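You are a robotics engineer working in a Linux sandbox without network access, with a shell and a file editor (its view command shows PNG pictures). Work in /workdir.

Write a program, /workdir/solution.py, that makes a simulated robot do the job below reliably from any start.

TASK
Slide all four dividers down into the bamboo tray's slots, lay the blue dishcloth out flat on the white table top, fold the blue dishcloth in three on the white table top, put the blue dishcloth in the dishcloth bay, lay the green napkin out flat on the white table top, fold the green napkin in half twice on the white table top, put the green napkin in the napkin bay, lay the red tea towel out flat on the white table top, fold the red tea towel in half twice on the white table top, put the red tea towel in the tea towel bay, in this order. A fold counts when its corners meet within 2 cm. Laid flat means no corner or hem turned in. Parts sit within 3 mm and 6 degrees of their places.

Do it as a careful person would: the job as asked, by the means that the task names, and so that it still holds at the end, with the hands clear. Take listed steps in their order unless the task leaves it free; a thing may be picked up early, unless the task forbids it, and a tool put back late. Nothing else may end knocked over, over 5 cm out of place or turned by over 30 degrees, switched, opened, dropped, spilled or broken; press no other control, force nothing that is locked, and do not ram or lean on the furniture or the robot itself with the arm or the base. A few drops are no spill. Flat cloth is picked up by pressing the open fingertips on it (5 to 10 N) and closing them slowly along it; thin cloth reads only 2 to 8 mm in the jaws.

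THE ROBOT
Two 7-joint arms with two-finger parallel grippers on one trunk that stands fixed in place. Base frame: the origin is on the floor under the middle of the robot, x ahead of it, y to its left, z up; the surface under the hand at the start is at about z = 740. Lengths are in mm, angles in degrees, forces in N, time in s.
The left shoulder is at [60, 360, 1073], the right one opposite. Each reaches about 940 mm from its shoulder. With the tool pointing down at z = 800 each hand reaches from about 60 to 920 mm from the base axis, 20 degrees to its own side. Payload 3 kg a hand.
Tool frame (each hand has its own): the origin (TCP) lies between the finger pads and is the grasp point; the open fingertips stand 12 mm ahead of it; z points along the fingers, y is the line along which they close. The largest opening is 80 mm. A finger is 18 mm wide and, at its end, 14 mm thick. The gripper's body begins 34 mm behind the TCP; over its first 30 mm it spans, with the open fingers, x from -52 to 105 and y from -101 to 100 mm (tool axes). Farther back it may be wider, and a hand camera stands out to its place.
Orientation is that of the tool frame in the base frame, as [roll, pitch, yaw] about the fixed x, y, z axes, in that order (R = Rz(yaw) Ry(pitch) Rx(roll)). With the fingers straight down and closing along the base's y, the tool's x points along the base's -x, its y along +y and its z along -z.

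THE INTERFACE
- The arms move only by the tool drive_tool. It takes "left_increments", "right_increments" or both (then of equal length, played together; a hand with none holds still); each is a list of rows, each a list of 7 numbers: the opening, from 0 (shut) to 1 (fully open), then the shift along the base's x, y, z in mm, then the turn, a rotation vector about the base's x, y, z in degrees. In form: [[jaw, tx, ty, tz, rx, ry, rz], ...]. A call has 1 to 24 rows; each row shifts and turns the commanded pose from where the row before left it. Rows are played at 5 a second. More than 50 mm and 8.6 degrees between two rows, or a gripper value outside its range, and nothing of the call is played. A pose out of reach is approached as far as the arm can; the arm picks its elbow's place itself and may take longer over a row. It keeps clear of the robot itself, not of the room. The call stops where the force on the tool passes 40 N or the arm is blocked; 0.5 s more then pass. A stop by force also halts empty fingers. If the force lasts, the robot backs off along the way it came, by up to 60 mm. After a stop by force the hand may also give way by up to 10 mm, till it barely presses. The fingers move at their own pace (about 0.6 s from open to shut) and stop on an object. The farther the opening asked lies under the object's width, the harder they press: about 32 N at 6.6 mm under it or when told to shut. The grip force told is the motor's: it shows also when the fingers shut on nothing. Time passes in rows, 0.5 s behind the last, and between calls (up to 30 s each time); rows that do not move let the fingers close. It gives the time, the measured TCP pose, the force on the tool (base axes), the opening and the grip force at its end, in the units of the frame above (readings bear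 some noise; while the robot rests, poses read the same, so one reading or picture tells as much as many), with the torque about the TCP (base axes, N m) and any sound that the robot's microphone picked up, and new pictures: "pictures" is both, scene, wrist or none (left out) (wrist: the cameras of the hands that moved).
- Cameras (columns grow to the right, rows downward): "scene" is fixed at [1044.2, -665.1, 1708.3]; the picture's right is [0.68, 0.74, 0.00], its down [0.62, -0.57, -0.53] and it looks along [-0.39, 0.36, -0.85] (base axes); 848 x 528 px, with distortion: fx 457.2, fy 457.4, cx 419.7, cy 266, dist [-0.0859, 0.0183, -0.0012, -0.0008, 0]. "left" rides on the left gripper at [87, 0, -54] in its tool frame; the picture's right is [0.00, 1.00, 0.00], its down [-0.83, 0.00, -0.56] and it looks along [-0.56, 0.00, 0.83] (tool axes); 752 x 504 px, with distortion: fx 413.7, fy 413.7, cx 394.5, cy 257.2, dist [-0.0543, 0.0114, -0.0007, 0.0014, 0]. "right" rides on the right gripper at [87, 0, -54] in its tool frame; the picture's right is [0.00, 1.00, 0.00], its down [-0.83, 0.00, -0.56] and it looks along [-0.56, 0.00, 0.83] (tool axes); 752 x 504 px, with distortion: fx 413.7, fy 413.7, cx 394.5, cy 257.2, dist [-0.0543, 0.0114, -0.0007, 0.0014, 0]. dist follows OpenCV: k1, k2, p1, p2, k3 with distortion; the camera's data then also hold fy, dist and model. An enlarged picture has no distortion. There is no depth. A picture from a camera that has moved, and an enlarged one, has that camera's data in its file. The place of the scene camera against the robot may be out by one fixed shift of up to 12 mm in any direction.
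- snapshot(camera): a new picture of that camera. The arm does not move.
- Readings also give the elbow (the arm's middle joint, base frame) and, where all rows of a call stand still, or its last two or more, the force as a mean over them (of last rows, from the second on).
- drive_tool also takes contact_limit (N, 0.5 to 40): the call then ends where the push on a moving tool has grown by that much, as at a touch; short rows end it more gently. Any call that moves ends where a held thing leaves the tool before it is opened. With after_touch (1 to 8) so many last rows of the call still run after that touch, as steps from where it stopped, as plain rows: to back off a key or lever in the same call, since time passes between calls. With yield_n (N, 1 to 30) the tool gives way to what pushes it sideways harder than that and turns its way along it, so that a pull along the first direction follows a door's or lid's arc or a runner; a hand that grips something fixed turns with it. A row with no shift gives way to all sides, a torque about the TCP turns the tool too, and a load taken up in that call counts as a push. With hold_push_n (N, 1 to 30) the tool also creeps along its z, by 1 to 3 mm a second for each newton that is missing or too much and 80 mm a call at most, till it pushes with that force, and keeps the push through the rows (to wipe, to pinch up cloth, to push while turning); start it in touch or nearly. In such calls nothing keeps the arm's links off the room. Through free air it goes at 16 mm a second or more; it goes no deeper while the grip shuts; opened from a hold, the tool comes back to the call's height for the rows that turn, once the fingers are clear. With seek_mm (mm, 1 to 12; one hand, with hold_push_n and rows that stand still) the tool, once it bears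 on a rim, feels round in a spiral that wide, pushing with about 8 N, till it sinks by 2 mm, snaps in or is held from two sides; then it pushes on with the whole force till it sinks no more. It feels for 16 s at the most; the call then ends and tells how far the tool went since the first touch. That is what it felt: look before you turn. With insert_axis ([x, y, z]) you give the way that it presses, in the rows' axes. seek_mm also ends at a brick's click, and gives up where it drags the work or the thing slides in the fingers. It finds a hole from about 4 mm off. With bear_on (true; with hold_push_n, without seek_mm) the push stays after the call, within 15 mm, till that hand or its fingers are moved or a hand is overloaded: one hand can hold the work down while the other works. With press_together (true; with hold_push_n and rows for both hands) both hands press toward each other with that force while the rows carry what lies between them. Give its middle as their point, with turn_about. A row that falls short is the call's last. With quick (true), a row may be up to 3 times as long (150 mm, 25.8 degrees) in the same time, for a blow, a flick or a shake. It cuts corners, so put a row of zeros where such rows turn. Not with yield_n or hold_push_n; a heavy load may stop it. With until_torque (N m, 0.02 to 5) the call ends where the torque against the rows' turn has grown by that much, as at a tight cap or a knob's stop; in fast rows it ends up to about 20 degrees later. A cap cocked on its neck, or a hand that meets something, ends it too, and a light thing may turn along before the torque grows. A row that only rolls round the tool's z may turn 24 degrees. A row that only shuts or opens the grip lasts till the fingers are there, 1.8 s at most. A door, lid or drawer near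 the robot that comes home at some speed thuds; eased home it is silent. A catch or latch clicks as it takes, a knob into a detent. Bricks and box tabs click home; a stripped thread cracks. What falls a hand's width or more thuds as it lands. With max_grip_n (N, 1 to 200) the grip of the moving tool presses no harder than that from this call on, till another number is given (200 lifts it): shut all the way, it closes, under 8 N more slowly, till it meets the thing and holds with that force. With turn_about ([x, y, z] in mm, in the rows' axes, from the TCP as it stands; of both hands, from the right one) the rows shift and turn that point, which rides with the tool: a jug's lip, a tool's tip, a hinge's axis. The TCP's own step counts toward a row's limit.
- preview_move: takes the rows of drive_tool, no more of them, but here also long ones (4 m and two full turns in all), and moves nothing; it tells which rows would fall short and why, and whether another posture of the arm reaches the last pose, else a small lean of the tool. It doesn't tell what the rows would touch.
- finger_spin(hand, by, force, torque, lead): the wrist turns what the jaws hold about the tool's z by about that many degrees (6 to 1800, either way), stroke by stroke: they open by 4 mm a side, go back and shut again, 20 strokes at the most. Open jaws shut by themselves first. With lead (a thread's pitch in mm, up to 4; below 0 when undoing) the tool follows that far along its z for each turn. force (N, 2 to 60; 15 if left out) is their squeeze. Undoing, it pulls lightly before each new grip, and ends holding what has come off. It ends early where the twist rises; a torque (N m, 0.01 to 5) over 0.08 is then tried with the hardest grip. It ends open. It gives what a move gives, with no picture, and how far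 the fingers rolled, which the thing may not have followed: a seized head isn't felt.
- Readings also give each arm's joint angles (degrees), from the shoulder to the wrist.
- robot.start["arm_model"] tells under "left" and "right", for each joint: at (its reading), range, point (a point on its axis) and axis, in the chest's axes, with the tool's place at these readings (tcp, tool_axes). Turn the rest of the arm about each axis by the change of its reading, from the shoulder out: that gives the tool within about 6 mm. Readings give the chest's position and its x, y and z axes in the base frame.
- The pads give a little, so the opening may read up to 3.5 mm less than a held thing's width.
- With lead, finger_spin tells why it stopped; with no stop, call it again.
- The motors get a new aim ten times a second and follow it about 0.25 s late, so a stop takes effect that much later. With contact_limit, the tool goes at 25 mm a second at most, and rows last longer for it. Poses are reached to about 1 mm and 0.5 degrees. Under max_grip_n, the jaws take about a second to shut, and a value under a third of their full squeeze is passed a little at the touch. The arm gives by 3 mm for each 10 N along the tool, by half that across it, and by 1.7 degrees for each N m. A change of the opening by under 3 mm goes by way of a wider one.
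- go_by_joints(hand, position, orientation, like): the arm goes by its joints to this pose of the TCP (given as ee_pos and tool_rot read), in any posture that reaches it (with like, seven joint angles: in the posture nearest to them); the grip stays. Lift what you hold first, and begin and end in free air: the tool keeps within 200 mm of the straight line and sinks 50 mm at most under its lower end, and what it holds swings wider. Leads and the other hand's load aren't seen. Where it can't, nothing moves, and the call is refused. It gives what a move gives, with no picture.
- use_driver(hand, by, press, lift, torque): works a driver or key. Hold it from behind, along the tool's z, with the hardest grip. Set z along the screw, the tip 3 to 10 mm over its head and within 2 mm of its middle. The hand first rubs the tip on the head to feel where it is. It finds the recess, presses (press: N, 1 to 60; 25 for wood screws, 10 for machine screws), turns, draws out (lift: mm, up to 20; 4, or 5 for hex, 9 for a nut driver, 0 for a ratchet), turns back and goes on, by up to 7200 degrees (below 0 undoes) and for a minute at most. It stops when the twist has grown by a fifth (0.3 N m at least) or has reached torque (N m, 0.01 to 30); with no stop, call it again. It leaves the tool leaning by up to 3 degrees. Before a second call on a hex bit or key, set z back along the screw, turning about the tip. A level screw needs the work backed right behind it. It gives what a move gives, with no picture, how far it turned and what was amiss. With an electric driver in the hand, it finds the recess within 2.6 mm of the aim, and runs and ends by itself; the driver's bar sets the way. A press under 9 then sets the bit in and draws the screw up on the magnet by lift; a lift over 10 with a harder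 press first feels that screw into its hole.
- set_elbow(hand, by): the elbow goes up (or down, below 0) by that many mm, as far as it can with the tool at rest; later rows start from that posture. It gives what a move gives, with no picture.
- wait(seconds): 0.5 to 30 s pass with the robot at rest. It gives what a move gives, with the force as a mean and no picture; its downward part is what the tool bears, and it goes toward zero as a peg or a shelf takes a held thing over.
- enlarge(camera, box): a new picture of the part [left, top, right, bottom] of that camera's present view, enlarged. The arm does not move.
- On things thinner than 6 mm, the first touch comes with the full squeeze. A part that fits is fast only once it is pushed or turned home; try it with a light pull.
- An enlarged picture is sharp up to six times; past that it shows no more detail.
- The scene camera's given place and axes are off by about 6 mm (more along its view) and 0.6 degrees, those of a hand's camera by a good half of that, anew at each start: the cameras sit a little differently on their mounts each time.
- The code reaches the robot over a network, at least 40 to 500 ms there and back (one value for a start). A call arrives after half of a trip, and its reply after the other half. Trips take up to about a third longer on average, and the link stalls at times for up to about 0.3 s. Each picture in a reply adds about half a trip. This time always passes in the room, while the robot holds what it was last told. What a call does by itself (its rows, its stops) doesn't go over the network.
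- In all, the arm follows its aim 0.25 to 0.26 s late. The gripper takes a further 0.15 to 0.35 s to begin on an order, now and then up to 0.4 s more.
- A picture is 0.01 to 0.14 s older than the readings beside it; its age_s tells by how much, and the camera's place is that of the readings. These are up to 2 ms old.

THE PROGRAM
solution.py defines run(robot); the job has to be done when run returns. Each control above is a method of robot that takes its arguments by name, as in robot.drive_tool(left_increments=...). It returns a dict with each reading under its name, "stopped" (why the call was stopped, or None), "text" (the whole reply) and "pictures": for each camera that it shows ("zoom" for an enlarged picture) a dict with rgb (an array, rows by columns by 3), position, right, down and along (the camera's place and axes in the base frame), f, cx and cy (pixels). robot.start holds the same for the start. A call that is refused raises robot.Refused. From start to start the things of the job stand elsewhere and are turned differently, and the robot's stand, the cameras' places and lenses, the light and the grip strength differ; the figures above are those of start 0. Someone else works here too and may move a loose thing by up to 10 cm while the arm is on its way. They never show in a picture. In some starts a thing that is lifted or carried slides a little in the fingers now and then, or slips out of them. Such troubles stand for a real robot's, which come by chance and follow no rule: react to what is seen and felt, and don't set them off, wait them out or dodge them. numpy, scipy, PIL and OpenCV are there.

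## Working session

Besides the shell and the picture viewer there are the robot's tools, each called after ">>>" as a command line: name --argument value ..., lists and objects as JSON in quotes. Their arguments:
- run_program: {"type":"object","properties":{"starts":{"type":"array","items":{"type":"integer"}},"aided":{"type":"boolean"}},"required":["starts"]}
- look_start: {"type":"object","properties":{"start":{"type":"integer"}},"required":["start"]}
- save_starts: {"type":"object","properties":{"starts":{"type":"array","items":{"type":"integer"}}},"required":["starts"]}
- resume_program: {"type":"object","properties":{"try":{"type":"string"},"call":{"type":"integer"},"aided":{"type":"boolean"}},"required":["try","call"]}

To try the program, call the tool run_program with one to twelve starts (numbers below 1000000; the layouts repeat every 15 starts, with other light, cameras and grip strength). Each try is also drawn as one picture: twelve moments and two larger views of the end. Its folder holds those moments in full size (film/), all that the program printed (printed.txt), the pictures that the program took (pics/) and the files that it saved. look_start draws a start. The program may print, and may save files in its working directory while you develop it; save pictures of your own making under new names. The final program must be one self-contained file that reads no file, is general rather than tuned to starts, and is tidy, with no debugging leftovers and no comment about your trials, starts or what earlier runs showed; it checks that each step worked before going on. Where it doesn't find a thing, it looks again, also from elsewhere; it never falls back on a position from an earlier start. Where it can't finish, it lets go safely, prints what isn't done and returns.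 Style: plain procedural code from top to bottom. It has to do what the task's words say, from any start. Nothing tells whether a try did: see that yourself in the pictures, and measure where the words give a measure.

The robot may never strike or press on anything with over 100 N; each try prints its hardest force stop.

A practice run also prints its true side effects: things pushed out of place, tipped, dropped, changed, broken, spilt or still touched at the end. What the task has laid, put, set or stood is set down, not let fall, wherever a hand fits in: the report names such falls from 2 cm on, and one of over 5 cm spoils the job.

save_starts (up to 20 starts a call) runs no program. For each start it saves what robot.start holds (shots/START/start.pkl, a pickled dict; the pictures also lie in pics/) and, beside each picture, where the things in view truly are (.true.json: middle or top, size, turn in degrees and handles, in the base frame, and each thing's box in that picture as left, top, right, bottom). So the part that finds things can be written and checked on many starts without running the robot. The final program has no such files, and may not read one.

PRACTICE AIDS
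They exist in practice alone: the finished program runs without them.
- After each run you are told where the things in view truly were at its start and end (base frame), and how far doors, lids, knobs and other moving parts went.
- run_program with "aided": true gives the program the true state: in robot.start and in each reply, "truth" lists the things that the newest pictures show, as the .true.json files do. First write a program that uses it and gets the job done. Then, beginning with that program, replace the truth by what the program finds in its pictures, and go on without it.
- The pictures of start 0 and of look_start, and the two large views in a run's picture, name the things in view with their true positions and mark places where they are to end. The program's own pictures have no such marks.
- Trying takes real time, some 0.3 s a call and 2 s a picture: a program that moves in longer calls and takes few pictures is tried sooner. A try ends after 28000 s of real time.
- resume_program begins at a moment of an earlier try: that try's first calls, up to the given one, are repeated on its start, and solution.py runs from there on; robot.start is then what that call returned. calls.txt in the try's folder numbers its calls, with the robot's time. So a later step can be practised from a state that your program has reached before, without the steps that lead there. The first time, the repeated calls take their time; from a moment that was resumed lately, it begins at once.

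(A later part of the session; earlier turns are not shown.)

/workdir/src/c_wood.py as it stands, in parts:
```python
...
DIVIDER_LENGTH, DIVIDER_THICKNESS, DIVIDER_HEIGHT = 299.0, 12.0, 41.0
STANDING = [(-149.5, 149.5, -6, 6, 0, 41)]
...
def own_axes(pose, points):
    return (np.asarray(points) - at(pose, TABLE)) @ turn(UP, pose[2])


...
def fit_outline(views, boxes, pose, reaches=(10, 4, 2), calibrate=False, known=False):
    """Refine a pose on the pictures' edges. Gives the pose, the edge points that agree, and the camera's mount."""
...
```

```bash
cd /workdir && ls -la . src && cat solution.py dev.py && cat src/a_motion.py src/b_camera.py
```

```text
.:
total 68
drwxr-xr-x  9 agent agent 4096 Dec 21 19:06 .
drwxr-xr-x 22 root  root  4096 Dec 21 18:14 ..
drwxr-xr-x  2 agent agent 4096 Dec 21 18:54 __pycache__
-rw-r--r--  1 agent agent 2829 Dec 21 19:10 dev.py
-rw-r--r--  1 agent agent 1062 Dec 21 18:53 exp.py
-rw-r--r--  1 agent agent 3653 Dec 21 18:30 lib0.py
-rw-r--r--  1 agent agent  747 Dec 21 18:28 mont.py
drwxr-xr-x  2 agent agent 4096 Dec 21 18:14 pics
drwxr-xr-x 16 agent agent 4096 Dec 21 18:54 runs
drwxr-xr-x 17 agent agent 4096 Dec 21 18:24 shots
-rw-r--r--  1 agent agent  351 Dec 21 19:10 solution.py
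drwxr-xr-x  2 agent agent 4096 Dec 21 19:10 src
drwxr-xr-x  3 agent agent 4096 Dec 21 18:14 start0
-rw-r--r--  1 agent agent 1222 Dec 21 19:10 t1.py
-rw-r--r--  1 agent agent 1126 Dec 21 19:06 t2.py
-rwxr-xr-x  1 agent agent   83 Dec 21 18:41 ti.sh
drwxr-xr-x  2 agent agent 4096 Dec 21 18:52 tmp

src:
total 48
drwxr-xr-x 2 agent agent  4096 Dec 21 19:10 .
drwxr-xr-x 9 agent agent  4096 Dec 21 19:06 ..
-rw-r--r-- 1 agent agent  5982 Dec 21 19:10 a_motion.py
-rw-r--r-- 1 agent agent  4190 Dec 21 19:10 b_camera.py
-rw-r--r-- 1 agent agent  9019 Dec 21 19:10 c_wood.py
-rw-r--r-- 1 agent agent 11905 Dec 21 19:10 d_dividers.py
import sys, time
sys.path.insert(0, '/workdir')
import dev
dev.load_src(globals(), 'abcd'); dev.quiet(globals())
def run(robot):
    robot = dev.Logged(robot); begin(robot)
    survey()
    print('done', put_in_dividers(), time.process_time())
    calibrate_left_camera()
    look('left', (600, 200), 420, -90)
    look('left', (750, 300), 420, -180)
"""Development helpers: loads the source parts into one namespace and logs the calls."""
import glob, time, json, os, pickle
import numpy as np, cv2
def load_src(ns, parts=None):
    for f in sorted(glob.glob('/workdir/src/*.py')):
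        if parts is None or os.path.basename(f)[0] in parts:
            exec(compile(open(f).read(), f, 'exec'), ns)
class Logged:
    def __init__(s, robot):
        s.r = robot; s.start = robot.start; s.Refused = robot.Refused; s.t0 = time.time(); s.n = 0
        s.log = open('calls.log', 'w'); s.truth = robot.start.get('truth')
    def __getattr__(s, name):
        def call(**kw):
            r = getattr(s.r, name)(**kw); s.n += 1
            if r.get('truth'): s.truth = r['truth']
            opts = {k: v for k, v in kw.items() if 'increments' not in k}
            hs = [h for h in ('left', 'right') if h + '_increments' in kw]
            nrows = len(kw[hs[0] + '_increments']) if hs else 0
            line = '%d real %.0f sim %s %s rows %d %s' % (s.n, time.time() - s.t0, r.get('time'), name, nrows, opts)
            for h in hs:
                line += ' | %s %s %s f %s w %s' % (h[0], r[h + '_ee_pos'], r[h + '_tool_rot'], r.get(h + '_mean force', r[h + '_force']), r[h + '_grip_width'])
            if hs:
                tail = r['text'].split('chest axes')[-1].split('\n', 1)
                if len(tail) > 1: line += ' || ' + tail[1].replace('\n', ' / ')[:170]
            s.log.write(line + '\n'); s.log.flush()
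            return r
        return call
def things(truth, name): return [t for t in truth if t['name'] == name]
def load(f):
    c = json.load(open(f[:-4] + '.json'))
    c = {k: (np.array(v) if isinstance(v, list) else v) for k, v in c.items()}
    c['rgb'] = cv2.imread(f)[..., ::-1].copy()
    return c
def top(ns, cam, box, z=742, step=1.0, grid=True):
    im = ns['sample'](cam['rgb'], ns['project'](cam, ns['plane_grid'](box, z, step)))[..., ::-1].copy()
    if grid:
        for x in range(int(np.ceil(box[0] / 50) * 50), int(box[1]), 50):
            r = int((x - box[0]) / step); cv2.putText(im, str(x), (0, r + 4), 0, 0.35, (0, 0, 255), 1)
            for y in range(int(np.ceil(box[2] / 50) * 50), int(box[3]), 50):
                c = int((y - box[2]) / step); cv2.drawMarker(im, (c, r), (0, 0, 0), cv2.MARKER_CROSS, 3)
        for y in range(int(np.ceil(box[2] / 50) * 50), int(box[3]), 50):
            cv2.putText(im, str(y), (int((y - box[2]) / step) - 10, 10), 0, 0.35, (0, 0, 255), 1)
    return im
def quiet(ns):
    """Send the program's prints to notes.txt."""
    import builtins
    f = open('notes.txt', 'w'); np.set_printoptions(precision=2, suppress=True, linewidth=200)
    def p(*a):
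        r = ns['state'].get('robot'); builtins.print('[%s]' % getattr(r, 'n', ''), *a, file=f, flush=True)
    ns['print'] = p; cv2.setNumThreads(1)
import math

import cv2
import numpy as np
from scipy import ndimage, optimize
from scipy.spatial.transform import Rotation

# Lengths are in mm, angles in degrees, forces in N; places are in the robot's base frame.
HANDS = ("left", "right")
DOWN = np.diag([-1.0, 1.0, -1.0])
UP = np.array([0.0, 0.0, 1.0])
SHOULDER = {"left": np.array([60.0, 360.0, 1073.0]), "right": np.array([60.0, -360.0, 1073.0])}
CAMERA_IN_TOOL = np.array([87.0, 0.0, -54.0])
CAMERA_PITCH = 34.3
FINGERTIP = 12.0
TABLE = 740.0

state = {}


# ---------------------------------------------------------------- geometry

def unit(v):
    return np.asarray(v, float) / max(np.linalg.norm(v), 1e-9)


def heading(angle):
    return np.array([math.cos(math.radians(angle)), math.sin(math.radians(angle)), 0.0])


def bearing(v):
    return math.degrees(math.atan2(v[1], v[0]))


def wrap(angle, period=360.0):
    return (angle + period / 2) % period - period / 2


def turn(axis, angle):
    return Rotation.from_rotvec(unit(axis) * angle, degrees=True).as_matrix()


def at(p, z):
    return np.array([p[0], p[1], z], float)


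def tool(yaw, lean=0.0, toward=0.0):
    """Fingers down, turned by yaw, their tips then swung by lean toward the given bearing."""
    return turn(heading(toward - 90), lean) @ turn(UP, yaw) @ DOWN


def reach_margin(hand, p, R):
    """How much farther the arm could stretch at this tool pose."""
    flange = np.asarray(p) - 207 * R[:, 2] - SHOULDER[hand]
    along = flange @ R[:, 2]
    return 700 - math.hypot(along, np.linalg.norm(flange - along * R[:, 2]) - 88)


# ---------------------------------------------------------------- motion

def position(hand):
    return np.array(state["reply"][hand + "_ee_pos"], float)


def orientation(hand):
    return Rotation.from_euler("xyz", state["reply"][hand + "_tool_rot"], degrees=True).as_matrix()


def opening(hand):
    return state["reply"][hand + "_grip_width"]


def aim(hand):
    return state["aim"][hand]


def take_reply(reply):
    """Keep the newest readings, and hold the tracked aim of each hand close to where it really is."""
    state["reply"] = reply
    for hand in HANDS:
        p, R, jaw = aim(hand)
        miss = position(hand) - p
        twist = Rotation.from_matrix(orientation(hand) @ R.T).as_rotvec()
        gain = 1.0 if np.linalg.norm(miss) > 2.5 or np.linalg.norm(twist) > 0.02 else 0.3
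        state["aim"][hand] = (p + gain * miss, Rotation.from_rotvec(gain * twist).as_matrix() @ R, jaw)
    return reply


def way(hand, p=None, R=None, jaw=None, speed=240.0, rows=1):
    """A waypoint of one hand; what is left out stays as it is. jaw is the opening in mm."""
    return {hand: (p, R, jaw), "speed": speed, "rows": rows}


def both(*ways):
    """Waypoints of different hands, to be reached together."""
    joined = {key: value for w in ways for key, value in w.items()}
    return {**joined, "speed": min(w["speed"] for w in ways), "rows": max(w["rows"] for w in ways)}


def go(*ways, pictures=None, **options):
    """Drive through the waypoints in as few calls as possible."""
    hands = [h for h in HANDS if any(h in w for w in ways)]
    quick = any(w["speed"] > 250 for w in ways)
    now = dict(state["aim"])
    steps = []
    for w in ways:
        legs, count = {}, w["rows"]
        for h in hands:
            p, R, jaw = (now[h][i] if v is None else v for i, v in enumerate(w.get(h, (None,) * 3)))
            shift = np.asarray(p, float) - now[h][0]
            spin = Rotation.from_matrix(R @ now[h][1].T).as_rotvec(degrees=True)
            legs[h] = (shift, spin, jaw)
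            count = max(count, math.ceil(np.linalg.norm(shift) * 5 / w["speed"] - 1e-6),
                        math.ceil(np.linalg.norm(spin) / (8.4 * max(1.0, w["speed"] / 250))))
        for k in range(count):
            rows = {}
            for h, (shift, spin, jaw) in legs.items():
                p, R, old = now[h]
                jaw_now = old + (jaw - old) / (count - k)
                now[h] = (p + shift / count, Rotation.from_rotvec(spin / count, degrees=True).as_matrix() @ R, jaw_now)
                rows[h] = [min(max(jaw_now / 80, 0.0), 1.0), *map(float, shift / count), *map(float, spin / count)]
            steps.append((rows, dict(now)))
    if quick:
        options["quick"] = True
    for first in range(0, len(steps), 24):
        part = steps[first:first + 24]
        arguments = {h + "_increments": [rows[h] for rows, _ in part] for h in hands}
        if pictures and first + 24 >= len(steps):
            arguments["pictures"] = pictures
        state["aim"] = {**state["aim"], **{h: part[-1][1][h] for h in hands}}
        reply = take_reply(state["robot"].drive_tool(**arguments, **options))
        if reply["stopped"]:
            break
    return reply


def begin(robot):
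    state.update(robot=robot, reply=robot.start, aim={}, mount={h: np.zeros(6) for h in HANDS})
    for hand in HANDS:
        shut = robot.start[hand + "_finger_force"] > 5
        state["aim"][hand] = (position(hand), orientation(hand), 0.0 if shut else min(opening(hand), 80.0))


def camera_pose(p, yaw, tilt=0.0):
    """The tool pose that puts a hand's camera at p, looking down; tilt swings its view toward yaw."""
    R = tool(yaw, tilt - CAMERA_PITCH, yaw)
    return np.asarray(p, float) - R @ CAMERA_IN_TOOL, R


def park(hand):
    side = 1 if hand == "left" else -1
    return way(hand, [420, 470 * side, 1050], tool(0), speed=450)


def viewpoint(hand, target, height, yaw, tilts=(0, 12, 24, 34)):
    """A tool pose in reach from which the camera has the target in view, as steeply as can be."""
    inward = unit(at(SHOULDER[hand] - at(target, 0), 0))
    for shift in range(0, 600, 20):
        for tilt in tilts:
            eye = at(target, TABLE + height) - heading(yaw) * height * math.tan(math.radians(tilt)) * 0.85
            p, R = camera_pose(eye + shift * inward, yaw, tilt)
            if reach_margin(hand, p, R) > 8:
                return p, R
    return p, R


# ---------------------------------------------------------------- cameras

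def project(cam, points):
    """Pixel coordinates of points of the base frame."""
    d = np.asarray(points, float) - cam["position"]
    depth = np.maximum(d @ cam["along"], 1.0)
    x, y = np.clip(d @ cam["right"] / depth, -1.4, 1.4), np.clip(d @ cam["down"] / depth, -1.4, 1.4)
    if cam.get("dist") is not None:
        k1, k2, p1, p2, k3 = cam["dist"]
        r2 = x * x + y * y
        gain = 1 + r2 * (k1 + r2 * (k2 + r2 * k3))
        x, y = (x * gain + 2 * p1 * x * y + p2 * (r2 + 2 * x * x),
                y * gain + p1 * (r2 + 2 * y * y) + 2 * p2 * x * y)
    return np.stack([cam["f"] * x + cam["cx"], cam.get("fy", cam["f"]) * y + cam["cy"]], -1)


def sample(image, pixels, outside=0):
    """Values of a picture at an array of pixel coordinates."""
    pixels = np.asarray(pixels, np.float32)
    grid = pixels.reshape(-1, pixels.shape[-2], 2)
    values = cv2.remap(image, grid, None, cv2.INTER_LINEAR, borderValue=(outside,) * 3)
    return values.reshape(pixels.shape[:-1] + image.shape[2:])


def plane_grid(box, z, step=1.0):
    """Points of a level plane; rows run along x and columns along y."""
    xs, ys = np.meshgrid(np.arange(box[0], box[1], step), np.arange(box[2], box[3], step), indexing="ij")
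    return np.stack([xs, ys, np.full_like(xs, z, dtype=float)], -1)


def remounted(cam, mount):
    """The camera shifted and turned in its own axes by three lengths and three angles."""
    axes = np.column_stack([cam["right"], cam["down"], cam["along"]])
    turned = axes @ Rotation.from_rotvec(mount[3:], degrees=True).as_matrix()
    return {**cam, "position": cam["position"] + axes @ mount[:3],
            "right": turned[:, 0], "down": turned[:, 1], "along": turned[:, 2]}


def finger_mask(cam, gap):
    """The pixels of a hand's camera that its own fingers may cover."""
    c, s = math.cos(math.radians(CAMERA_PITCH)), math.sin(math.radians(CAMERA_PITCH))
    own = {**cam, "position": CAMERA_IN_TOOL, "right": np.array([0.0, 1.0, 0.0]),
           "down": np.array([-c, 0.0, -s]), "along": np.array([-s, 0.0, c])}
    mask = np.zeros(cam["rgb"].shape[:2], np.uint8)
    for side in (-1, 1):
        corners = [(x, side * (gap / 2 + y), z) for x in (-12, 12)
                   for y, z in ((-4, 14), (17, 14), (-4, -10), (18, -3), (4, -30), (38, -30))]
        cv2.fillConvexPoly(mask, cv2.convexHull(np.int32(project(own, corners))), 1)
    return mask > 0


def make_view(cam, gap):
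    """A hand's picture with the table's colour taken as white, and the pixels that can be trusted."""
    valid = ~finger_mask(cam, gap)
    rgb = cam["rgb"].astype(np.float32) + 4
    spread = np.log(rgb.max(2) / rgb.min(2))
    light = rgb.mean(2)
    pale = valid & (spread < 0.33) & (light > 0.6 * np.percentile(light[valid], 90)) & (rgb.max(2) < 250)
    white = np.median(rgb[pale], 0) if pale.sum() > 2000 else np.full(3, np.percentile(light, 90))
    colour = (rgb / white).astype(np.float32)
    logs = np.log(cv2.GaussianBlur(colour, (0, 0), 0.7))
    return {**cam, "colour": colour, "logs": logs, "valid": valid.astype(np.float32)}


def view_of(hand):
    """The newest picture of a hand's camera, ready for measuring."""
    cam = remounted(state["reply"]["pictures"][hand], state["mount"][hand])
    return make_view(cam, opening(hand))


def look(hand, target, height, yaw, *others, tilts=(0, 12, 24, 34)):
    """Bring a hand's camera over the target and take a picture; others are waypoints of the other hand."""
    go(both(way(hand, *viewpoint(hand, target, height, yaw, tilts), 80, speed=450), *others), pictures="wrist")
    return view_of(hand)


def seen(view, points):
    return sample(view["valid"], project(view, points)) > 0.99


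def is_wood(logs):
    """Brown or orange; the red of the towel has far less green in it."""
    warm, red = logs[..., 0] - logs[..., 2], logs[..., 0] - logs[..., 1]
    least = np.interp(logs.mean(-1), (-1.4, -0.9, 0.0), (0.05, 0.17, 0.27))
    return (warm > least) & (red > 0.4 * least) & (red < 0.9 * warm + 0.03)


def is_table(logs):
    return (np.ptp(logs, axis=-1) < 0.3) & (logs.mean(-1) > -1.3) & ~is_wood(logs)
```

```bash
cd /workdir && cat src/c_wood.py
```

```text
# ---------------------------------------------------------------- finding the tray and the dividers

# A pose is (x, y, bearing of the long side). Boxes are (x0, x1, y0, y1, z0, z1) in the thing's own axes.
TRAY_LENGTH, TRAY_WIDTH, TRAY_FLOOR, TRAY_RIM = 504.0, 316.0, 5.0, 46.0
TRAY_BOXES = [(-252, 252, -158, 158, 0, 5), (-252, 252, -158, -150, 0, 46), (-252, 252, 150, 158, 0, 46)]
SLOTS = (-240.5, -113.5, 59.5, 240.0)
DIVIDER_LENGTH, DIVIDER_THICKNESS, DIVIDER_HEIGHT = 299.0, 12.0, 41.0
STANDING = [(-149.5, 149.5, -6, 6, 0, 41)]
LYING = [(-149.5, 149.5, -20.5, 20.5, 0, 12)]


def placed(pose, points):
    """Points given in a thing's own axes, in the base frame."""
    return np.asarray(points, float) @ turn(UP, pose[2]).T + at(pose, TABLE)


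def own_axes(pose, points):
    return (np.asarray(points) - at(pose, TABLE)) @ turn(UP, pose[2])


def outline_points(boxes, pose, eye):
    """Points on those edges of the boxes that are outlines from the eye, with the edges' directions and the boxes' middles."""
    eye = own_axes(pose, eye)
    found = []
    for box in boxes:
        limits = np.reshape(box, (3, 2)).astype(float)
        for a in range(3):
            b, c = (a + 1) % 3, (a + 2) % 3
            length = limits[a, 1] - limits[a, 0]
            for i, j in ((0, 0), (0, 1), (1, 0), (1, 1)):
                facing = [(eye[k] - limits[k, n]) * (2 * n - 1) > 0 for k, n in ((b, i), (c, j))]
                if facing[0] != facing[1] and length > 10:
                    for t in np.linspace(limits[a, 0] + 3.5, limits[a, 1] - 3.5, int(max(5, length / 10))):
                        p, middle = np.zeros(3), limits.mean(1)
                        p[[a, b, c]], middle[a] = (t, limits[b, i], limits[c, j]), t
                        found.append((p, np.eye(3)[a], middle))
    return [np.array(part) for part in zip(*found)]


def measure_outline(view, boxes, pose, reach):
    """Where wood meets table near the expected outline: model points, their pixels, and the outward normals."""
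    points, directions, middles = outline_points(boxes, pose, view["position"])
    pixel = project(view, placed(pose, points))
    along = project(view, placed(pose, points + directions)) - pixel
    along /= np.maximum(np.linalg.norm(along, axis=1, keepdims=True), 1e-9)
    normal = along[:, ::-1] * [1, -1]
    normal *= np.sign(((pixel - project(view, placed(pose, middles))) * normal).sum(1, keepdims=True))
    offsets = np.arange(-reach - 4, reach + 4.1, 0.5)
    lines = pixel[:, None] + offsets[None, :, None] * normal[:, None]
    colour = np.mean([sample(view["colour"], lines + k * along[:, None], 1) for k in (-1, 0, 1)], 0)
    usable = sample(view["valid"], lines) > 0.99
    wood, table = is_wood(np.log(colour)) & usable, is_table(np.log(colour)) & usable
    edge = wood[:, :-14] & wood[:, 2:-12] & table[:, 12:-2] & table[:, 14:] & usable[:, 7:-7]
    kept, shifts = [], []
    for n in np.flatnonzero(edge.any(1)):
        runs, count = ndimage.label(edge[n])
        middle = min((np.flatnonzero(runs == k + 1).mean() for k in range(count)),
                     key=lambda m: abs(offsets[int(m) + 7]))
        window = colour[n, int(round(middle)):][:15]
        step = window[0] - window[-1]
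        share = np.clip((window - window[-1]) @ step / (step @ step), 0, 1)
        kept.append(n)
        shifts.append(offsets[int(round(middle))] + 0.5 * (share.sum() - 0.5))
    return points[kept], pixel[kept] + np.array(shifts)[:, None] * normal[kept], normal[kept]


def fit_outline(views, boxes, pose, reaches=(10, 4, 2), calibrate=False, known=False):
    """Refine a pose on the pictures' edges. Gives the pose, the edge points that agree, and the camera's mount."""
    start = np.r_[pose, np.zeros(6 if calibrate else 0)]
    spread = np.r_[20, 20, 5, 2, 2, 2, 0.3, 0.3, 0.3][:len(start)]
    if known:
        spread[:3] = 0.01
    best = start

    def mounted(values):
        return [remounted(v, values[3:]) for v in views] if calibrate else views

    def misses(values):
        parts = [((project(v, placed(values, points)) - pixels) * normals).sum(1)
                 for v, (points, pixels, normals) in zip(mounted(values), edges)]
        return np.concatenate(parts + [(values - start) / spread])

    for reach in reaches:
        edges = [measure_outline(v, boxes, best, reach) for v in mounted(best)]
        best = optimize.least_squares(misses, best, loss="cauchy", f_scale=reach / 3, x_scale=spread).x
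    agree = np.abs(misses(best)[:-len(start)]) < 1.2
    return best[:3], np.concatenate([e[0] for e in edges])[agree], best[3:]


def table_map(views, box, z, step, test):
    """Per point of a level plane, the share of the pictures showing it in which it passes the test; nan if none does."""
    grid = plane_grid(box, z, step)
    votes = np.array([np.where(seen(v, grid), test(sample(v["logs"], project(v, grid))), np.nan) for v in views])
    count = np.isfinite(votes).sum(0)
    return np.where(count > 0, np.nansum(votes, 0) / np.maximum(count, 1), np.nan)


def best_rectangle(score, box, step, length, width, rim, bearings):
    """The pose at which a rectangle covers the most of the score while its rim covers the least."""
    half = int((math.hypot(length, width) / 2 + rim) / step) + 1
    xs, ys = np.meshgrid(*[np.arange(-half, half + 1) * step] * 2, indexing="ij")
    best = (-np.inf, None)
    for angle in bearings:
        u = heading(angle)
        beyond = np.maximum(np.abs(xs * u[0] + ys * u[1]) - length / 2, np.abs(ys * u[0] - xs * u[1]) - width / 2)
        inside = np.clip(0.5 - beyond / step, 0, 1)
        ring = np.clip(0.5 - (beyond - rim) / step, 0, 1) - inside
        kernel = inside / inside.sum() - 0.5 * ring / ring.sum()
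        response = cv2.filter2D(np.float32(score), -1, np.float32(kernel), borderType=cv2.BORDER_CONSTANT)
        i, j = np.unravel_index(response.argmax(), response.shape)
        if response[i, j] > best[0]:
            best = (response[i, j], np.array([box[0] + i * step, box[2] + j * step, angle]))
    return best


def table_edge(views):
    """The x of the table's near edge, or None."""
    box = (330, 700, -700, 700)
    white = table_map(views, box, TABLE, 2, is_table)
    dark, pale = white < 0.3, white > 0.7
    rise = (dark[:-6] & dark[2:-4] & pale[4:-2] & pale[6:]).sum(1)
    return box[0] + 2 * (np.convolve(rise, np.ones(2), "same").argmax() + 3.0) if rise.max() > 40 else None


def search_tray(views):
    """The tray's rough pose from its colour, or None."""
    box = (350, 1150, -950, 50)
    score = np.nan_to_num(2 * table_map(views, box, TABLE + 20, 8, is_wood) - 1)
    score[:int((state["edge"] + 10 - box[0]) / 8)] = 0
    value, pose = best_rectangle(score, box, 8, TRAY_LENGTH, TRAY_WIDTH + 10, 30, np.arange(-39, 40, 3.0))
    return pose if value > 0.6 else None


def tray_is_pinned(points):
    """Whether the edge points found fix the tray both lengthwise and across."""
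    return (np.abs(points[:, 0]) > 251).sum() >= 12 and (np.abs(points[:, 1]) > 157).sum() >= 25


def inside_tray(points, margin=0.0):
    own = own_axes(state["tray"], points)
    return (np.abs(own[..., 0]) < TRAY_LENGTH / 2 + margin) & (np.abs(own[..., 1]) < TRAY_WIDTH / 2 + margin)


def best_bar(cells, width, step):
    """The pose of the divider-sized bar that holds the most of these points, and how full it is."""
    best = (0, 0.0, 0.0)
    for angle in np.arange(0, 180, 0.75):
        across = cells @ heading(angle + 90)
        counts = np.convolve(np.bincount(np.int32(across - across.min())), np.ones(width))
        if counts.max() > best[0]:
            best = (counts.max(), angle, across.min() + counts.argmax() + 1 - width / 2)
    _, angle, offset = best
    along = cells[np.abs(cells @ heading(angle + 90) - offset) < width / 2] @ heading(angle)
    counts = np.convolve(np.bincount(np.int32(along - along.min())), np.ones(int(DIVIDER_LENGTH)))
    middle = along.min() + np.flatnonzero(counts >= 0.99 * counts.max()).mean() + 1 - DIVIDER_LENGTH / 2
    centre = middle * heading(angle) + offset * heading(angle + 90)
    return np.array([centre[0], centre[1], angle]), counts.max() * step * step / (width * DIVIDER_LENGTH)


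def search_dividers(views, box):
    """The dividers that stand on the table within the box (x0, x1, y0, y1)."""
    box = (max(box[0], state["edge"] - 2), *box[1:])
    grid = plane_grid(box, TABLE, 2.0)
    layers = np.array([table_map(views, box, TABLE + z, 2.0, is_wood) for z in (4, 20, 37)])
    solid = ~(layers < 0.9).any(0) & np.isfinite(layers).any(0) & ~inside_tray(grid, 5)
    cells = grid[ndimage.binary_opening(solid, np.ones((3, 3)))]
    found = []
    while len(cells) > 300 and len(found) < 6:
        pose, full = best_bar(cells, 12, 2.0)
        if full < 0.4:
            break
        pose = fit_outline(views, STANDING, pose, (5, 2))[0]
        found.append(pose)
        own = np.abs(own_axes(pose, cells))
        cells = cells[(own[:, 0] > DIVIDER_LENGTH / 2 + 10) | (own[:, 1] > 16)]
    return found
```

```bash
cd /workdir && cat src/d_dividers.py; cat t1.py; cat mont.py; cat exp.py
```

```text
# ---------------------------------------------------------------- putting the dividers in

GRIP_HEIGHT = 36.0
CARRY_HEIGHT = TABLE + TRAY_RIM + GRIP_HEIGHT + 28


def survey():
    """Find the table's edge and the tray, and learn how each hand's camera sits on its mount."""
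    views = [look("right", (700, -480), 500, 0, park("left"), tilts=(24,))]
    state["edge"] = table_edge(views)
    pose = None if state["edge"] is None else search_tray(views)
    for target in ((620, -300), (620, -650)):
        if pose is None:
            views.append(look("right", target, 520, 0))
            state["edge"] = table_edge(views)
            pose = None if state["edge"] is None else search_tray(views)
    if pose is None:
        return False
    for _ in range(3):
        views = [look("right", pose[:2] + [20, 0], 420, 170),
                 look("right", pose[:2] + [0, 20], 420, 90),
                 look("right", pose[:2] + [-100, 20], 300, 50, tilts=(34,)),
                 look("right", pose[:2] + [-110, 0], 380, 0, tilts=(20,))]
        pose = search_tray(views[1:2])
        if pose is None:
            return False
        pose = fit_outline(views[1:2], TRAY_BOXES, pose, (16, 6))[0]
        pose, points, mount = fit_outline(views, TRAY_BOXES, pose, (14, 8, 4, 2), calibrate=True)
        views = [remounted(v, mount) for v in views]
        if all(len(fit_outline([v], TRAY_BOXES, pose, (2,), known=True)[1]) > 30 for v in views):
            break
    print("calibrated", pose, len(points), mount)
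    state["mount"]["right"] = mount
    state["edge"] = table_edge(views) or state["edge"]
    state["tray"] = pose
    labels = [placed(pose, [(side * x + dx, y, TRAY_FLOOR) for x in (-177, -27, 150)
                            for dx in (-5, 0, 5) for y in range(-40, 41, 2)]) for side in (1, -1)]
    lettering = [sample(views[1]["logs"], project(views[1], p)).mean(-1).std() for p in labels]
    state["way round"] = 1 if lettering[0] > lettering[1] else -1
    print("lettering", lettering, state["edge"])
    return True


def locate_tray():
    """Measure the tray's pose anew; gives the picture, or None where the tray isn't found."""
    for height, yaw in ((420, 90), (480, 150), (500, 30)):
        view = look("right", state["tray"][:2] + [0, 20], height, yaw)
        pose, points, _ = fit_outline([view], TRAY_BOXES, state["tray"], (10, 4, 2))
        if not tray_is_pinned(points):
            pose = search_tray([view])
            if pose is None:
                continue
            pose, points, _ = fit_outline([view], TRAY_BOXES, pose, (16, 6, 2))
        if tray_is_pinned(points):
            state["tray"] = pose
            return view
    return None


def slot_place(n):
    return placed(state["tray"], [SLOTS[n] * state["way round"], 0, 0])


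def slot_is_filled(view, n):
    """Whether a dark strip runs along the slot, level with the tray's rim."""
    def shade(offset, z):
        strip = placed(state["tray"], [(SLOTS[n] * state["way round"] + offset, y, z) for y in range(-130, 131, 5)])
        return np.median(sample(view["logs"], project(view, strip))[seen(view, strip), 1])

    inward = -np.sign(SLOTS[n] * state["way round"])
    return min(shade(inward * 45, TRAY_FLOOR), shade(inward * 55, TRAY_FLOOR)) - max(shade(-2, TRAY_RIM), shade(2, TRAY_RIM))


def let_go_of_wood(gap=28):
    go(way("right", jaw=gap), way("right", at(aim("right")[0], CARRY_HEIGHT + 10), speed=200))


def slide_tray(shift, n):
    """Slide the tray over the table by the divider in slot n."""
    grip = slot_place(n) + (TRAY_FLOOR + GRIP_HEIGHT - 4) * UP
    go(way("right", at(grip, CARRY_HEIGHT), tool(state["tray"][2] + 90), 36, speed=450))
    if not go(way("right", grip, speed=120))["stopped"]:
        go(way("right", jaw=0))
        if abs(opening("right") - DIVIDER_THICKNESS) < 4:
            before = position("right")
            go(way("right", grip + at(shift, 0), speed=110))
            state["tray"] = state["tray"] + at(position("right") - before, 0)
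    let_go_of_wood()


def loose_dividers():
    """Look over the table beside the tray for the dividers that stand there."""
    y = state["tray"][1] + TRAY_WIDTH / 2 + 210
    views = [look("right", (x, y), 430, 90, tilts=(12, 24, 34)) for x in (540, 760)]
    return search_dividers(views, (0, 1100, y - 320, y + 420))


def room_beside(pose, others, along=0.0):
    """The free width between a divider's grip point and the other dividers."""
    spot = placed(pose, [along, 0, 0])
    gaps = [np.linalg.norm(np.maximum(np.abs(own_axes(o, spot)[:2]) - [DIVIDER_LENGTH / 2, 6], 0)) - 6 for o in others]
    return min(gaps, default=1000.0)


def stand_divider_down(spot):
    """Stand the held divider on the table, and let go."""
    go(way("right", at(aim("right")[0], max(aim("right")[0][2], TABLE + 55)), speed=120),
       way("right", at(spot, max(aim("right")[0][2], TABLE + 55)), tool(90), speed=160))
    go(way("right", at(spot, TABLE + 10), speed=25), contact_limit=8)
    let_go_of_wood()


def fetch_divider(pose):
    """Draw a divider that stands beyond upright reach nearer, with the hand leaning out to it."""
    yaw = pose[2] % 180
    choices = [(lean, along) for lean in range(0, 23, 2) for along in sorted(range(-120, 121, 20), key=abs)]
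    choices.sort(key=lambda c: c[0] + abs(c[1]) / 12)
    margins = [reach_margin("right", placed(pose, [along, 0, GRIP_HEIGHT - 2]), tool(yaw, lean, yaw - 90))
               for lean, along in choices]
    lean, along = choices[int(np.argmax(np.minimum(margins, 1)))]
    grip, R = placed(pose, [along, 0, GRIP_HEIGHT - 2]), tool(yaw, lean, yaw - 90)
    print("fetch", pose, lean, along)
    go(way("right", grip - 80 * R[:, 2] - 15 * heading(yaw - 90), R, 44, speed=450))
    if not go(way("right", grip - 25 * R[:, 2]), way("right", grip, speed=100))["stopped"]:
        go(way("right", jaw=0))
        if abs(opening("right") - DIVIDER_THICKNESS) < 4:
            nearer = grip + [min(700 - grip[0], -60), 10, 1]
            go(way("right", grip + [-25, 0, 2], speed=80), way("right", nearer, tool(yaw), speed=120))
            go(way("right", nearer - 10 * UP, speed=25), contact_limit=4)
    let_go_of_wood(36)


def pick_divider(pose):
    """Measure a divider from right above, and lift it by its middle."""
    view = look("right", pose, 360, pose[2] % 180)
    near = search_dividers([view], (pose[0] - 130, pose[0] + 130, pose[1] - 220, pose[1] + 220))
    near.sort(key=lambda p: np.linalg.norm(p[:2] - pose[:2]))
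    if not near or np.linalg.norm(near[0][:2] - pose[:2]) > 40:
        return False
    pose, points, _ = fit_outline([view], STANDING, near[0], (3, 2))
    gap = np.clip(2 * room_beside(pose, near[1:]) - 22, 18, 34)
    print("pick", pose, len(points), (np.abs(points[:, 0]) > 149).sum(), gap)
    if len(points) < 20 or (np.abs(points[:, 0]) > 149).sum() < 2:
        return False
    grip, R = placed(pose, [0, 0, GRIP_HEIGHT]), tool(pose[2] % 180)
    go(way("right", grip + 100 * UP, R, 60, speed=450), pictures="wrist")
    again, points, _ = fit_outline([view_of("right")], STANDING, pose, (10, 4))
    print("   again", again - pose, len(points), (np.abs(points[:, 0]) > 149).sum())
    if len(points) < 12 or np.linalg.norm(again[:2] - pose[:2]) > 6:
        return False
    go(way("right", grip + 22 * UP, jaw=gap), way("right", rows=1))
    if not go(way("right", grip + 12 * UP), way("right", grip, speed=60))["stopped"]:
        go(way("right", jaw=0))
        if abs(opening("right") - DIVIDER_THICKNESS) < 3:
            state["off middle"] = own_axes([*pose[:2], pose[2] % 180], position("right"))[0]
            go(way("right", at(grip, CARRY_HEIGHT), speed=150))
            return True
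    let_go_of_wood(gap)
    return False


def insert_divider(n):
    """Slide the held divider into slot n.

    It is rolled so that one lower edge dips between the ribs, shifted along itself till both ends are
    inside the walls, shifted across till it meets the ribs, and then stood upright and pushed down."""
    yaw = state["tray"][2]
    across, along = heading(yaw), heading(yaw + 90)
    upright = tool(yaw + 90)
    low_edge = upright.T @ (-6 * across - GRIP_HEIGHT * UP)
    middle = slot_place(n) + state["off middle"] * along

    def rolled(edge, roll, **pace):
        R = turn(across, -1.0) @ tool(yaw + 90, roll, yaw)
        return way("right", edge - R @ low_edge, R, **pace)

    edge = middle - 3 * across - 3 * along + (TRAY_RIM + 5) * UP
    go(rolled(at(edge, CARRY_HEIGHT - GRIP_HEIGHT), 15, speed=220), rolled(edge, 15, speed=70))
    if opening("right") < 8:
        return False
    z0 = position("right")[2]
    go(rolled(edge, 15, rows=7), rolled(edge + 6 * along, 15, rows=6), rolled(edge + 2 * along, 15, rows=4),
       rolled(edge + 2 * along - 6 * across, 15, rows=6), hold_push_n=3)
    z1 = position("right")[2]
    edge = aim("right")[0] + aim("right")[1] @ low_edge
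    go(*[rolled(edge, roll) for roll in (12, 9, 6, 3, 0)], hold_push_n=3)
    z2 = position("right")[2]
    seat = TABLE + TRAY_FLOOR + GRIP_HEIGHT
    go(way("right", at(aim("right")[0] + 0.5 * across, seat - 6), upright, speed=25), contact_limit=8)
    print("insert", n, np.round([z1 - z0, z2 - z0, position("right")[2] - seat], 1))
    return opening("right") > 8 and position("right")[2] < seat + 3


def put_in_dividers():
    """Fill the four slots, nearest first; the tray is drawn nearer for a slot beyond reach, and put back."""
    waiting, filled, drawn = [], [], np.zeros(2)
    for _ in range(14):
        if len(filled) == 4:
            break
        if not waiting:
            waiting = loose_dividers()
            print("loose", np.round(waiting, 1).tolist())
            if not waiting:
                continue
        pose = min(waiting, key=lambda p: -reach_margin("right", placed(p, [0, 0, 100]), DOWN))
        waiting = [p for p in waiting if p is not pose]
        if reach_margin("right", placed(pose, [0, 0, 130]), DOWN) < 8:
            fetch_divider(pose)
            waiting = []
            continue
        n = min((k for k in range(4) if k not in filled), key=lambda k: slot_place(k)[0])
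        short = next(d for d in range(0, 400, 5) if reach_margin("right", at(slot_place(n), CARRY_HEIGHT) - [d, 0, 0], DOWN) > -3)
        if short and filled:
            before = state["tray"][:2]
            slide_tray([-short - 10, 0], filled[-1])
            drawn += state["tray"][:2] - before
        view = locate_tray()
        if view is None:
            break
        print("tray", state["tray"], [round(float(slot_is_filled(view, k)), 2) for k in range(4)])
        if not pick_divider(pose):
            waiting = []
        elif insert_divider(n):
            filled.append(n)
            let_go_of_wood()
        else:
            waiting = []
            if opening("right") > 8:
                go(way("right", at(aim("right")[0], CARRY_HEIGHT + 30), speed=100))
                stand_divider_down(pose)
    if drawn.any() and locate_tray() is not None:
        slide_tray(-drawn, filled[min(len(filled), 3) - 1])
    view = locate_tray()
    print("tray", state["tray"], [round(float(slot_is_filled(view, k)), 2) for k in range(4)])
    return len(filled) == 4


def calibrate_left_camera():
    """Learn how the left camera sits on its mount, from the tray, whose pose is known."""
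    x, y = state["tray"][:2]
    go(way("right", [330, -620, 1100], tool(60), speed=450))
    views = []
    for eye, yaw, tilt in (((x - 130, y + 380, 1060), -90, 34), ((x - 270, y + 300, 1100), -45, 34),
                           ((x - 110, y + 400, 1150), -110, 25)):
        go(way("left", *camera_pose(eye, yaw, tilt), 80, speed=450), pictures="wrist")
        views.append(view_of("left"))
    _, points, state["mount"]["left"] = fit_outline(views, TRAY_BOXES, state["tray"], (14, 8, 4, 2), True, True)
    print("left", len(points), state["mount"]["left"])
import dev, cv2, numpy as np, glob, json, time, sys
dev.load_src(globals())
np.set_printoptions(precision=2, suppress=True, linewidth=200)
for s in (0,1,4,5,9,11,13,14):
    fs=sorted(glob.glob(f'runs/005_start{s}/pics/*_right.png'))
    vs=[make_view(dev.load(f),80) for f in fs[:8]]
    t0=time.process_time()
    state['edge']=table_edge(vs[:3]); 
    p=search_tray(vs[2:3]); 
    pose,pts,_=fit_outline(vs[2:3],TRAY_BOXES,p,(16,6,2))
    pose3,pts3,m=fit_outline(vs[0:4]+vs[5:7],TRAY_BOXES,pose,(10,4,2),True)
    print(s,state['edge'],p,'cpu %.1f'%(time.process_time()-t0))
    vs=[remounted(v,m) for v in vs]
    state['tray']=pose3
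    tr=dev.things(json.load(open(f'shots/{s}/pics/000_scene.true.json'))['things'],'tray divider')
    d0=min(tr,key=lambda t:t['centre'][0])['centre']
    for use,box in ((vs[5:7],(0,1100,-500,250)),(vs[7:8],(d0[0]-130,d0[0]+130,d0[1]-220,d0[1]+220))):
        t0=time.process_time()
        ds=search_dividers(use,box)
        out=[]
        for d in ds:
            t=min(tr,key=lambda t:np.linalg.norm(t['centre'][:2]-d[:2]))
            out.append(str(np.r_[d[:2]-t['centre'][:2],wrap(d[2]-t['yaw'],180)]))
        print('   ',' '.join(out),'cpu %.1f'%(time.process_time()-t0))
import sys, cv2, numpy as np
def mont(files, out, cols=2, w=752, label=True):
    ims=[]
    for f in files:
        im=cv2.imread(f) if isinstance(f,str) else f
        h=int(round(im.shape[0]*w/im.shape[1]))
        im=cv2.resize(im,(w,h),interpolation=cv2.INTER_AREA)
        if label and isinstance(f,str): cv2.putText(im,f.split('/')[-1][:-4],(4,14),0,0.5,(0,255,255),1)
        ims.append(im)
    H=max(i.shape[0] for i in ims)
    ims=[cv2.copyMakeBorder(i,0,H-i.shape[0],0,0,0) for i in ims]
    while len(ims)%cols: ims.append(np.zeros_like(ims[0]))
    cv2.imwrite(out,np.vstack([np.hstack(ims[k:k+cols]) for k in range(0,len(ims),cols)]))
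if __name__=='__main__':
    mont(sys.argv[3:], 'tmp/m.png', int(sys.argv[1]), int(sys.argv[2]))
def shot(camera, name):
    r = state['robot'].snapshot(camera=camera); c = r['pictures'][camera]
    return c
def zoom_at(camera, cam, P, half):
    u, v = project(cam, P); H, W = cam['rgb'].shape[:2]
    u = np.clip(u, half*1.5, W-half*1.5); v = np.clip(v, half, H-half)
    return state['robot'].enlarge(camera=camera, box=[int(u-half*1.5), int(v-half), int(u+half*1.5), int(v+half)])['pictures']['zoom']
def pinch(targets, w=30, push=7, pictures=None, close_rows=6):
    hs = list(targets)
    go(both(*[way(h, at(p, 800), R, w, speed=400) for h, (p, R) in targets.items()]))
    go(both(*[way(h, at(p, 762)) for h, (p, R) in targets.items()]))
    go(both(*[way(h, rows=5) for h in hs]), hold_push_n=push, pictures=pictures)
    go(both(*[way(h, jaw=0, rows=close_rows) for h in hs]), both(*[way(h, rows=2) for h in hs]), hold_push_n=push, pictures=pictures)
    print('pinch', [(h, position(h), opening(h)) for h in hs])
PARK = {'left': ([450, 450, 1000], tool(-90)), 'right': ([450, -450, 1000], tool(90))}
def park(h): return way(h, *PARK[h], speed=400)
```

```bash
cd /workdir && python3 - <<'E'
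s=open('src/c_wood.py').read()
s=s.replace("""        pose = fit_outline(views, STANDING, pose, (5, 2))[0]
        found.append(pose)
        own = np.abs(own_axes(pose, cells))
        cells = cells[(own[:, 0] > DIVIDER_LENGTH / 2 + 10) | (own[:, 1] > 16)]
    return found""","""        fitted, points, _ = fit_outline(views, STANDING, pose, (5, 2))
        if len(points) >= 10 and all(abs(own_axes(other, at(fitted, 0))[1]) > 14 or
                                     abs(own_axes(other, at(fitted, 0))[0]) > 200 for other in found):
            found.append(fitted)
        for bar, width in ((pose, 8), (fitted, 16)):
            own = np.abs(own_axes(bar, cells))
            cells = cells[(own[:, 0] > DIVIDER_LENGTH / 2 + 10) | (own[:, 1] > width)]
    return found""")
open('src/c_wood.py','w').write(s)
E
python3 t1.py
```

```text
0 462.0 [ 758. -566.    0.] cpu 1.6
    [-0.29 -0.98 -0.52] [-0.32 -0.17 -0.02] [-0.82 -0.16 -0.41] [-0.07 -0.88  0.1 ] cpu 0.7
    [-0.77 -0.57 -0.41] [-0.38 -1.24 -0.61] cpu 0.2
1 456.0 [ 758. -558.    0.] cpu 1.6
    [-0.98  0.7   0.07] [-1.58 -0.14  0.51] [-1.25 -0.2  -0.26] [-0.9  -0.09  0.66] [ -70.33 -150.75    5.18] cpu 0.7
    [-1.87 -0.47 -0.25] [-1.65 -0.76  0.49] [-71.81   1.18   5.13] cpu 0.2
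4 458.0 [ 758. -462.    0.] cpu 1.5
    [ 0.49 -0.34  0.33] [-0.11  0.11 -0.09] [ 1.01 -0.64 -0.06] [ 0.93 -0.06 -0.03] cpu 0.8
    [ 0.04 -0.12 -0.1 ] [-87.72 -11.28 -11.  ] [  8.   -80.38  -0.23] cpu 0.2
5 466.0 [ 758. -454.    0.] cpu 1.6
    [-1.78 -2.34  0.1 ] [-2.72 -2.47  0.  ] [-1.25 -1.51 -0.31] [-2.19 -1.81  0.56] cpu 0.6
    [-2.23 -1.96  0.1 ] cpu 0.1
9 462.0 [ 758. -454.    0.] cpu 1.7
    [-0.06  0.51 -0.2 ] [ 0.01  0.75 -0.29] [-0.71  0.76  0.1 ] [  2.61 -24.87  -0.22] cpu 0.9
    [-1.06  1.42  0.1 ] [  0.64 -12.35  -0.02] [ -4.05 -61.61  -0.28] cpu 0.3
11 462.0 [ 758. -462.    0.] cpu 1.6
    [-16.39  -0.52   6.29] [-1.98  0.26  0.31] [-0.96  0.45  0.4 ] cpu 0.6
    [-2.3  -0.21  0.3 ] [ -1.01 -21.58   0.14] [ -1.59 -23.55   0.03] cpu 0.2
13 460.0 [ 758. -462.    0.] cpu 1.5
    [16.82 -0.53 -6.44] [0.84 0.01 0.29] [1.23 0.61 0.48] [ 2.62 15.32  0.34] [ -0.42 -53.72  -0.2 ] cpu 0.8
    [ 0.78  0.03 -0.29] [ 0.89  0.59 -0.03] [-23.25 -61.16   0.53] cpu 0.2
14 460.0 [ 758. -462.    0.] cpu 1.6
    [-0.39  0.83 -0.39] [-1.44  1.89 -0.6 ] [-0.1  -9.58 -0.2 ] [-0.25  1.31  0.16] cpu 0.7
    [-1.75  1.32 -0.66] [-32.55  77.76   0.05] cpu 0.2
```

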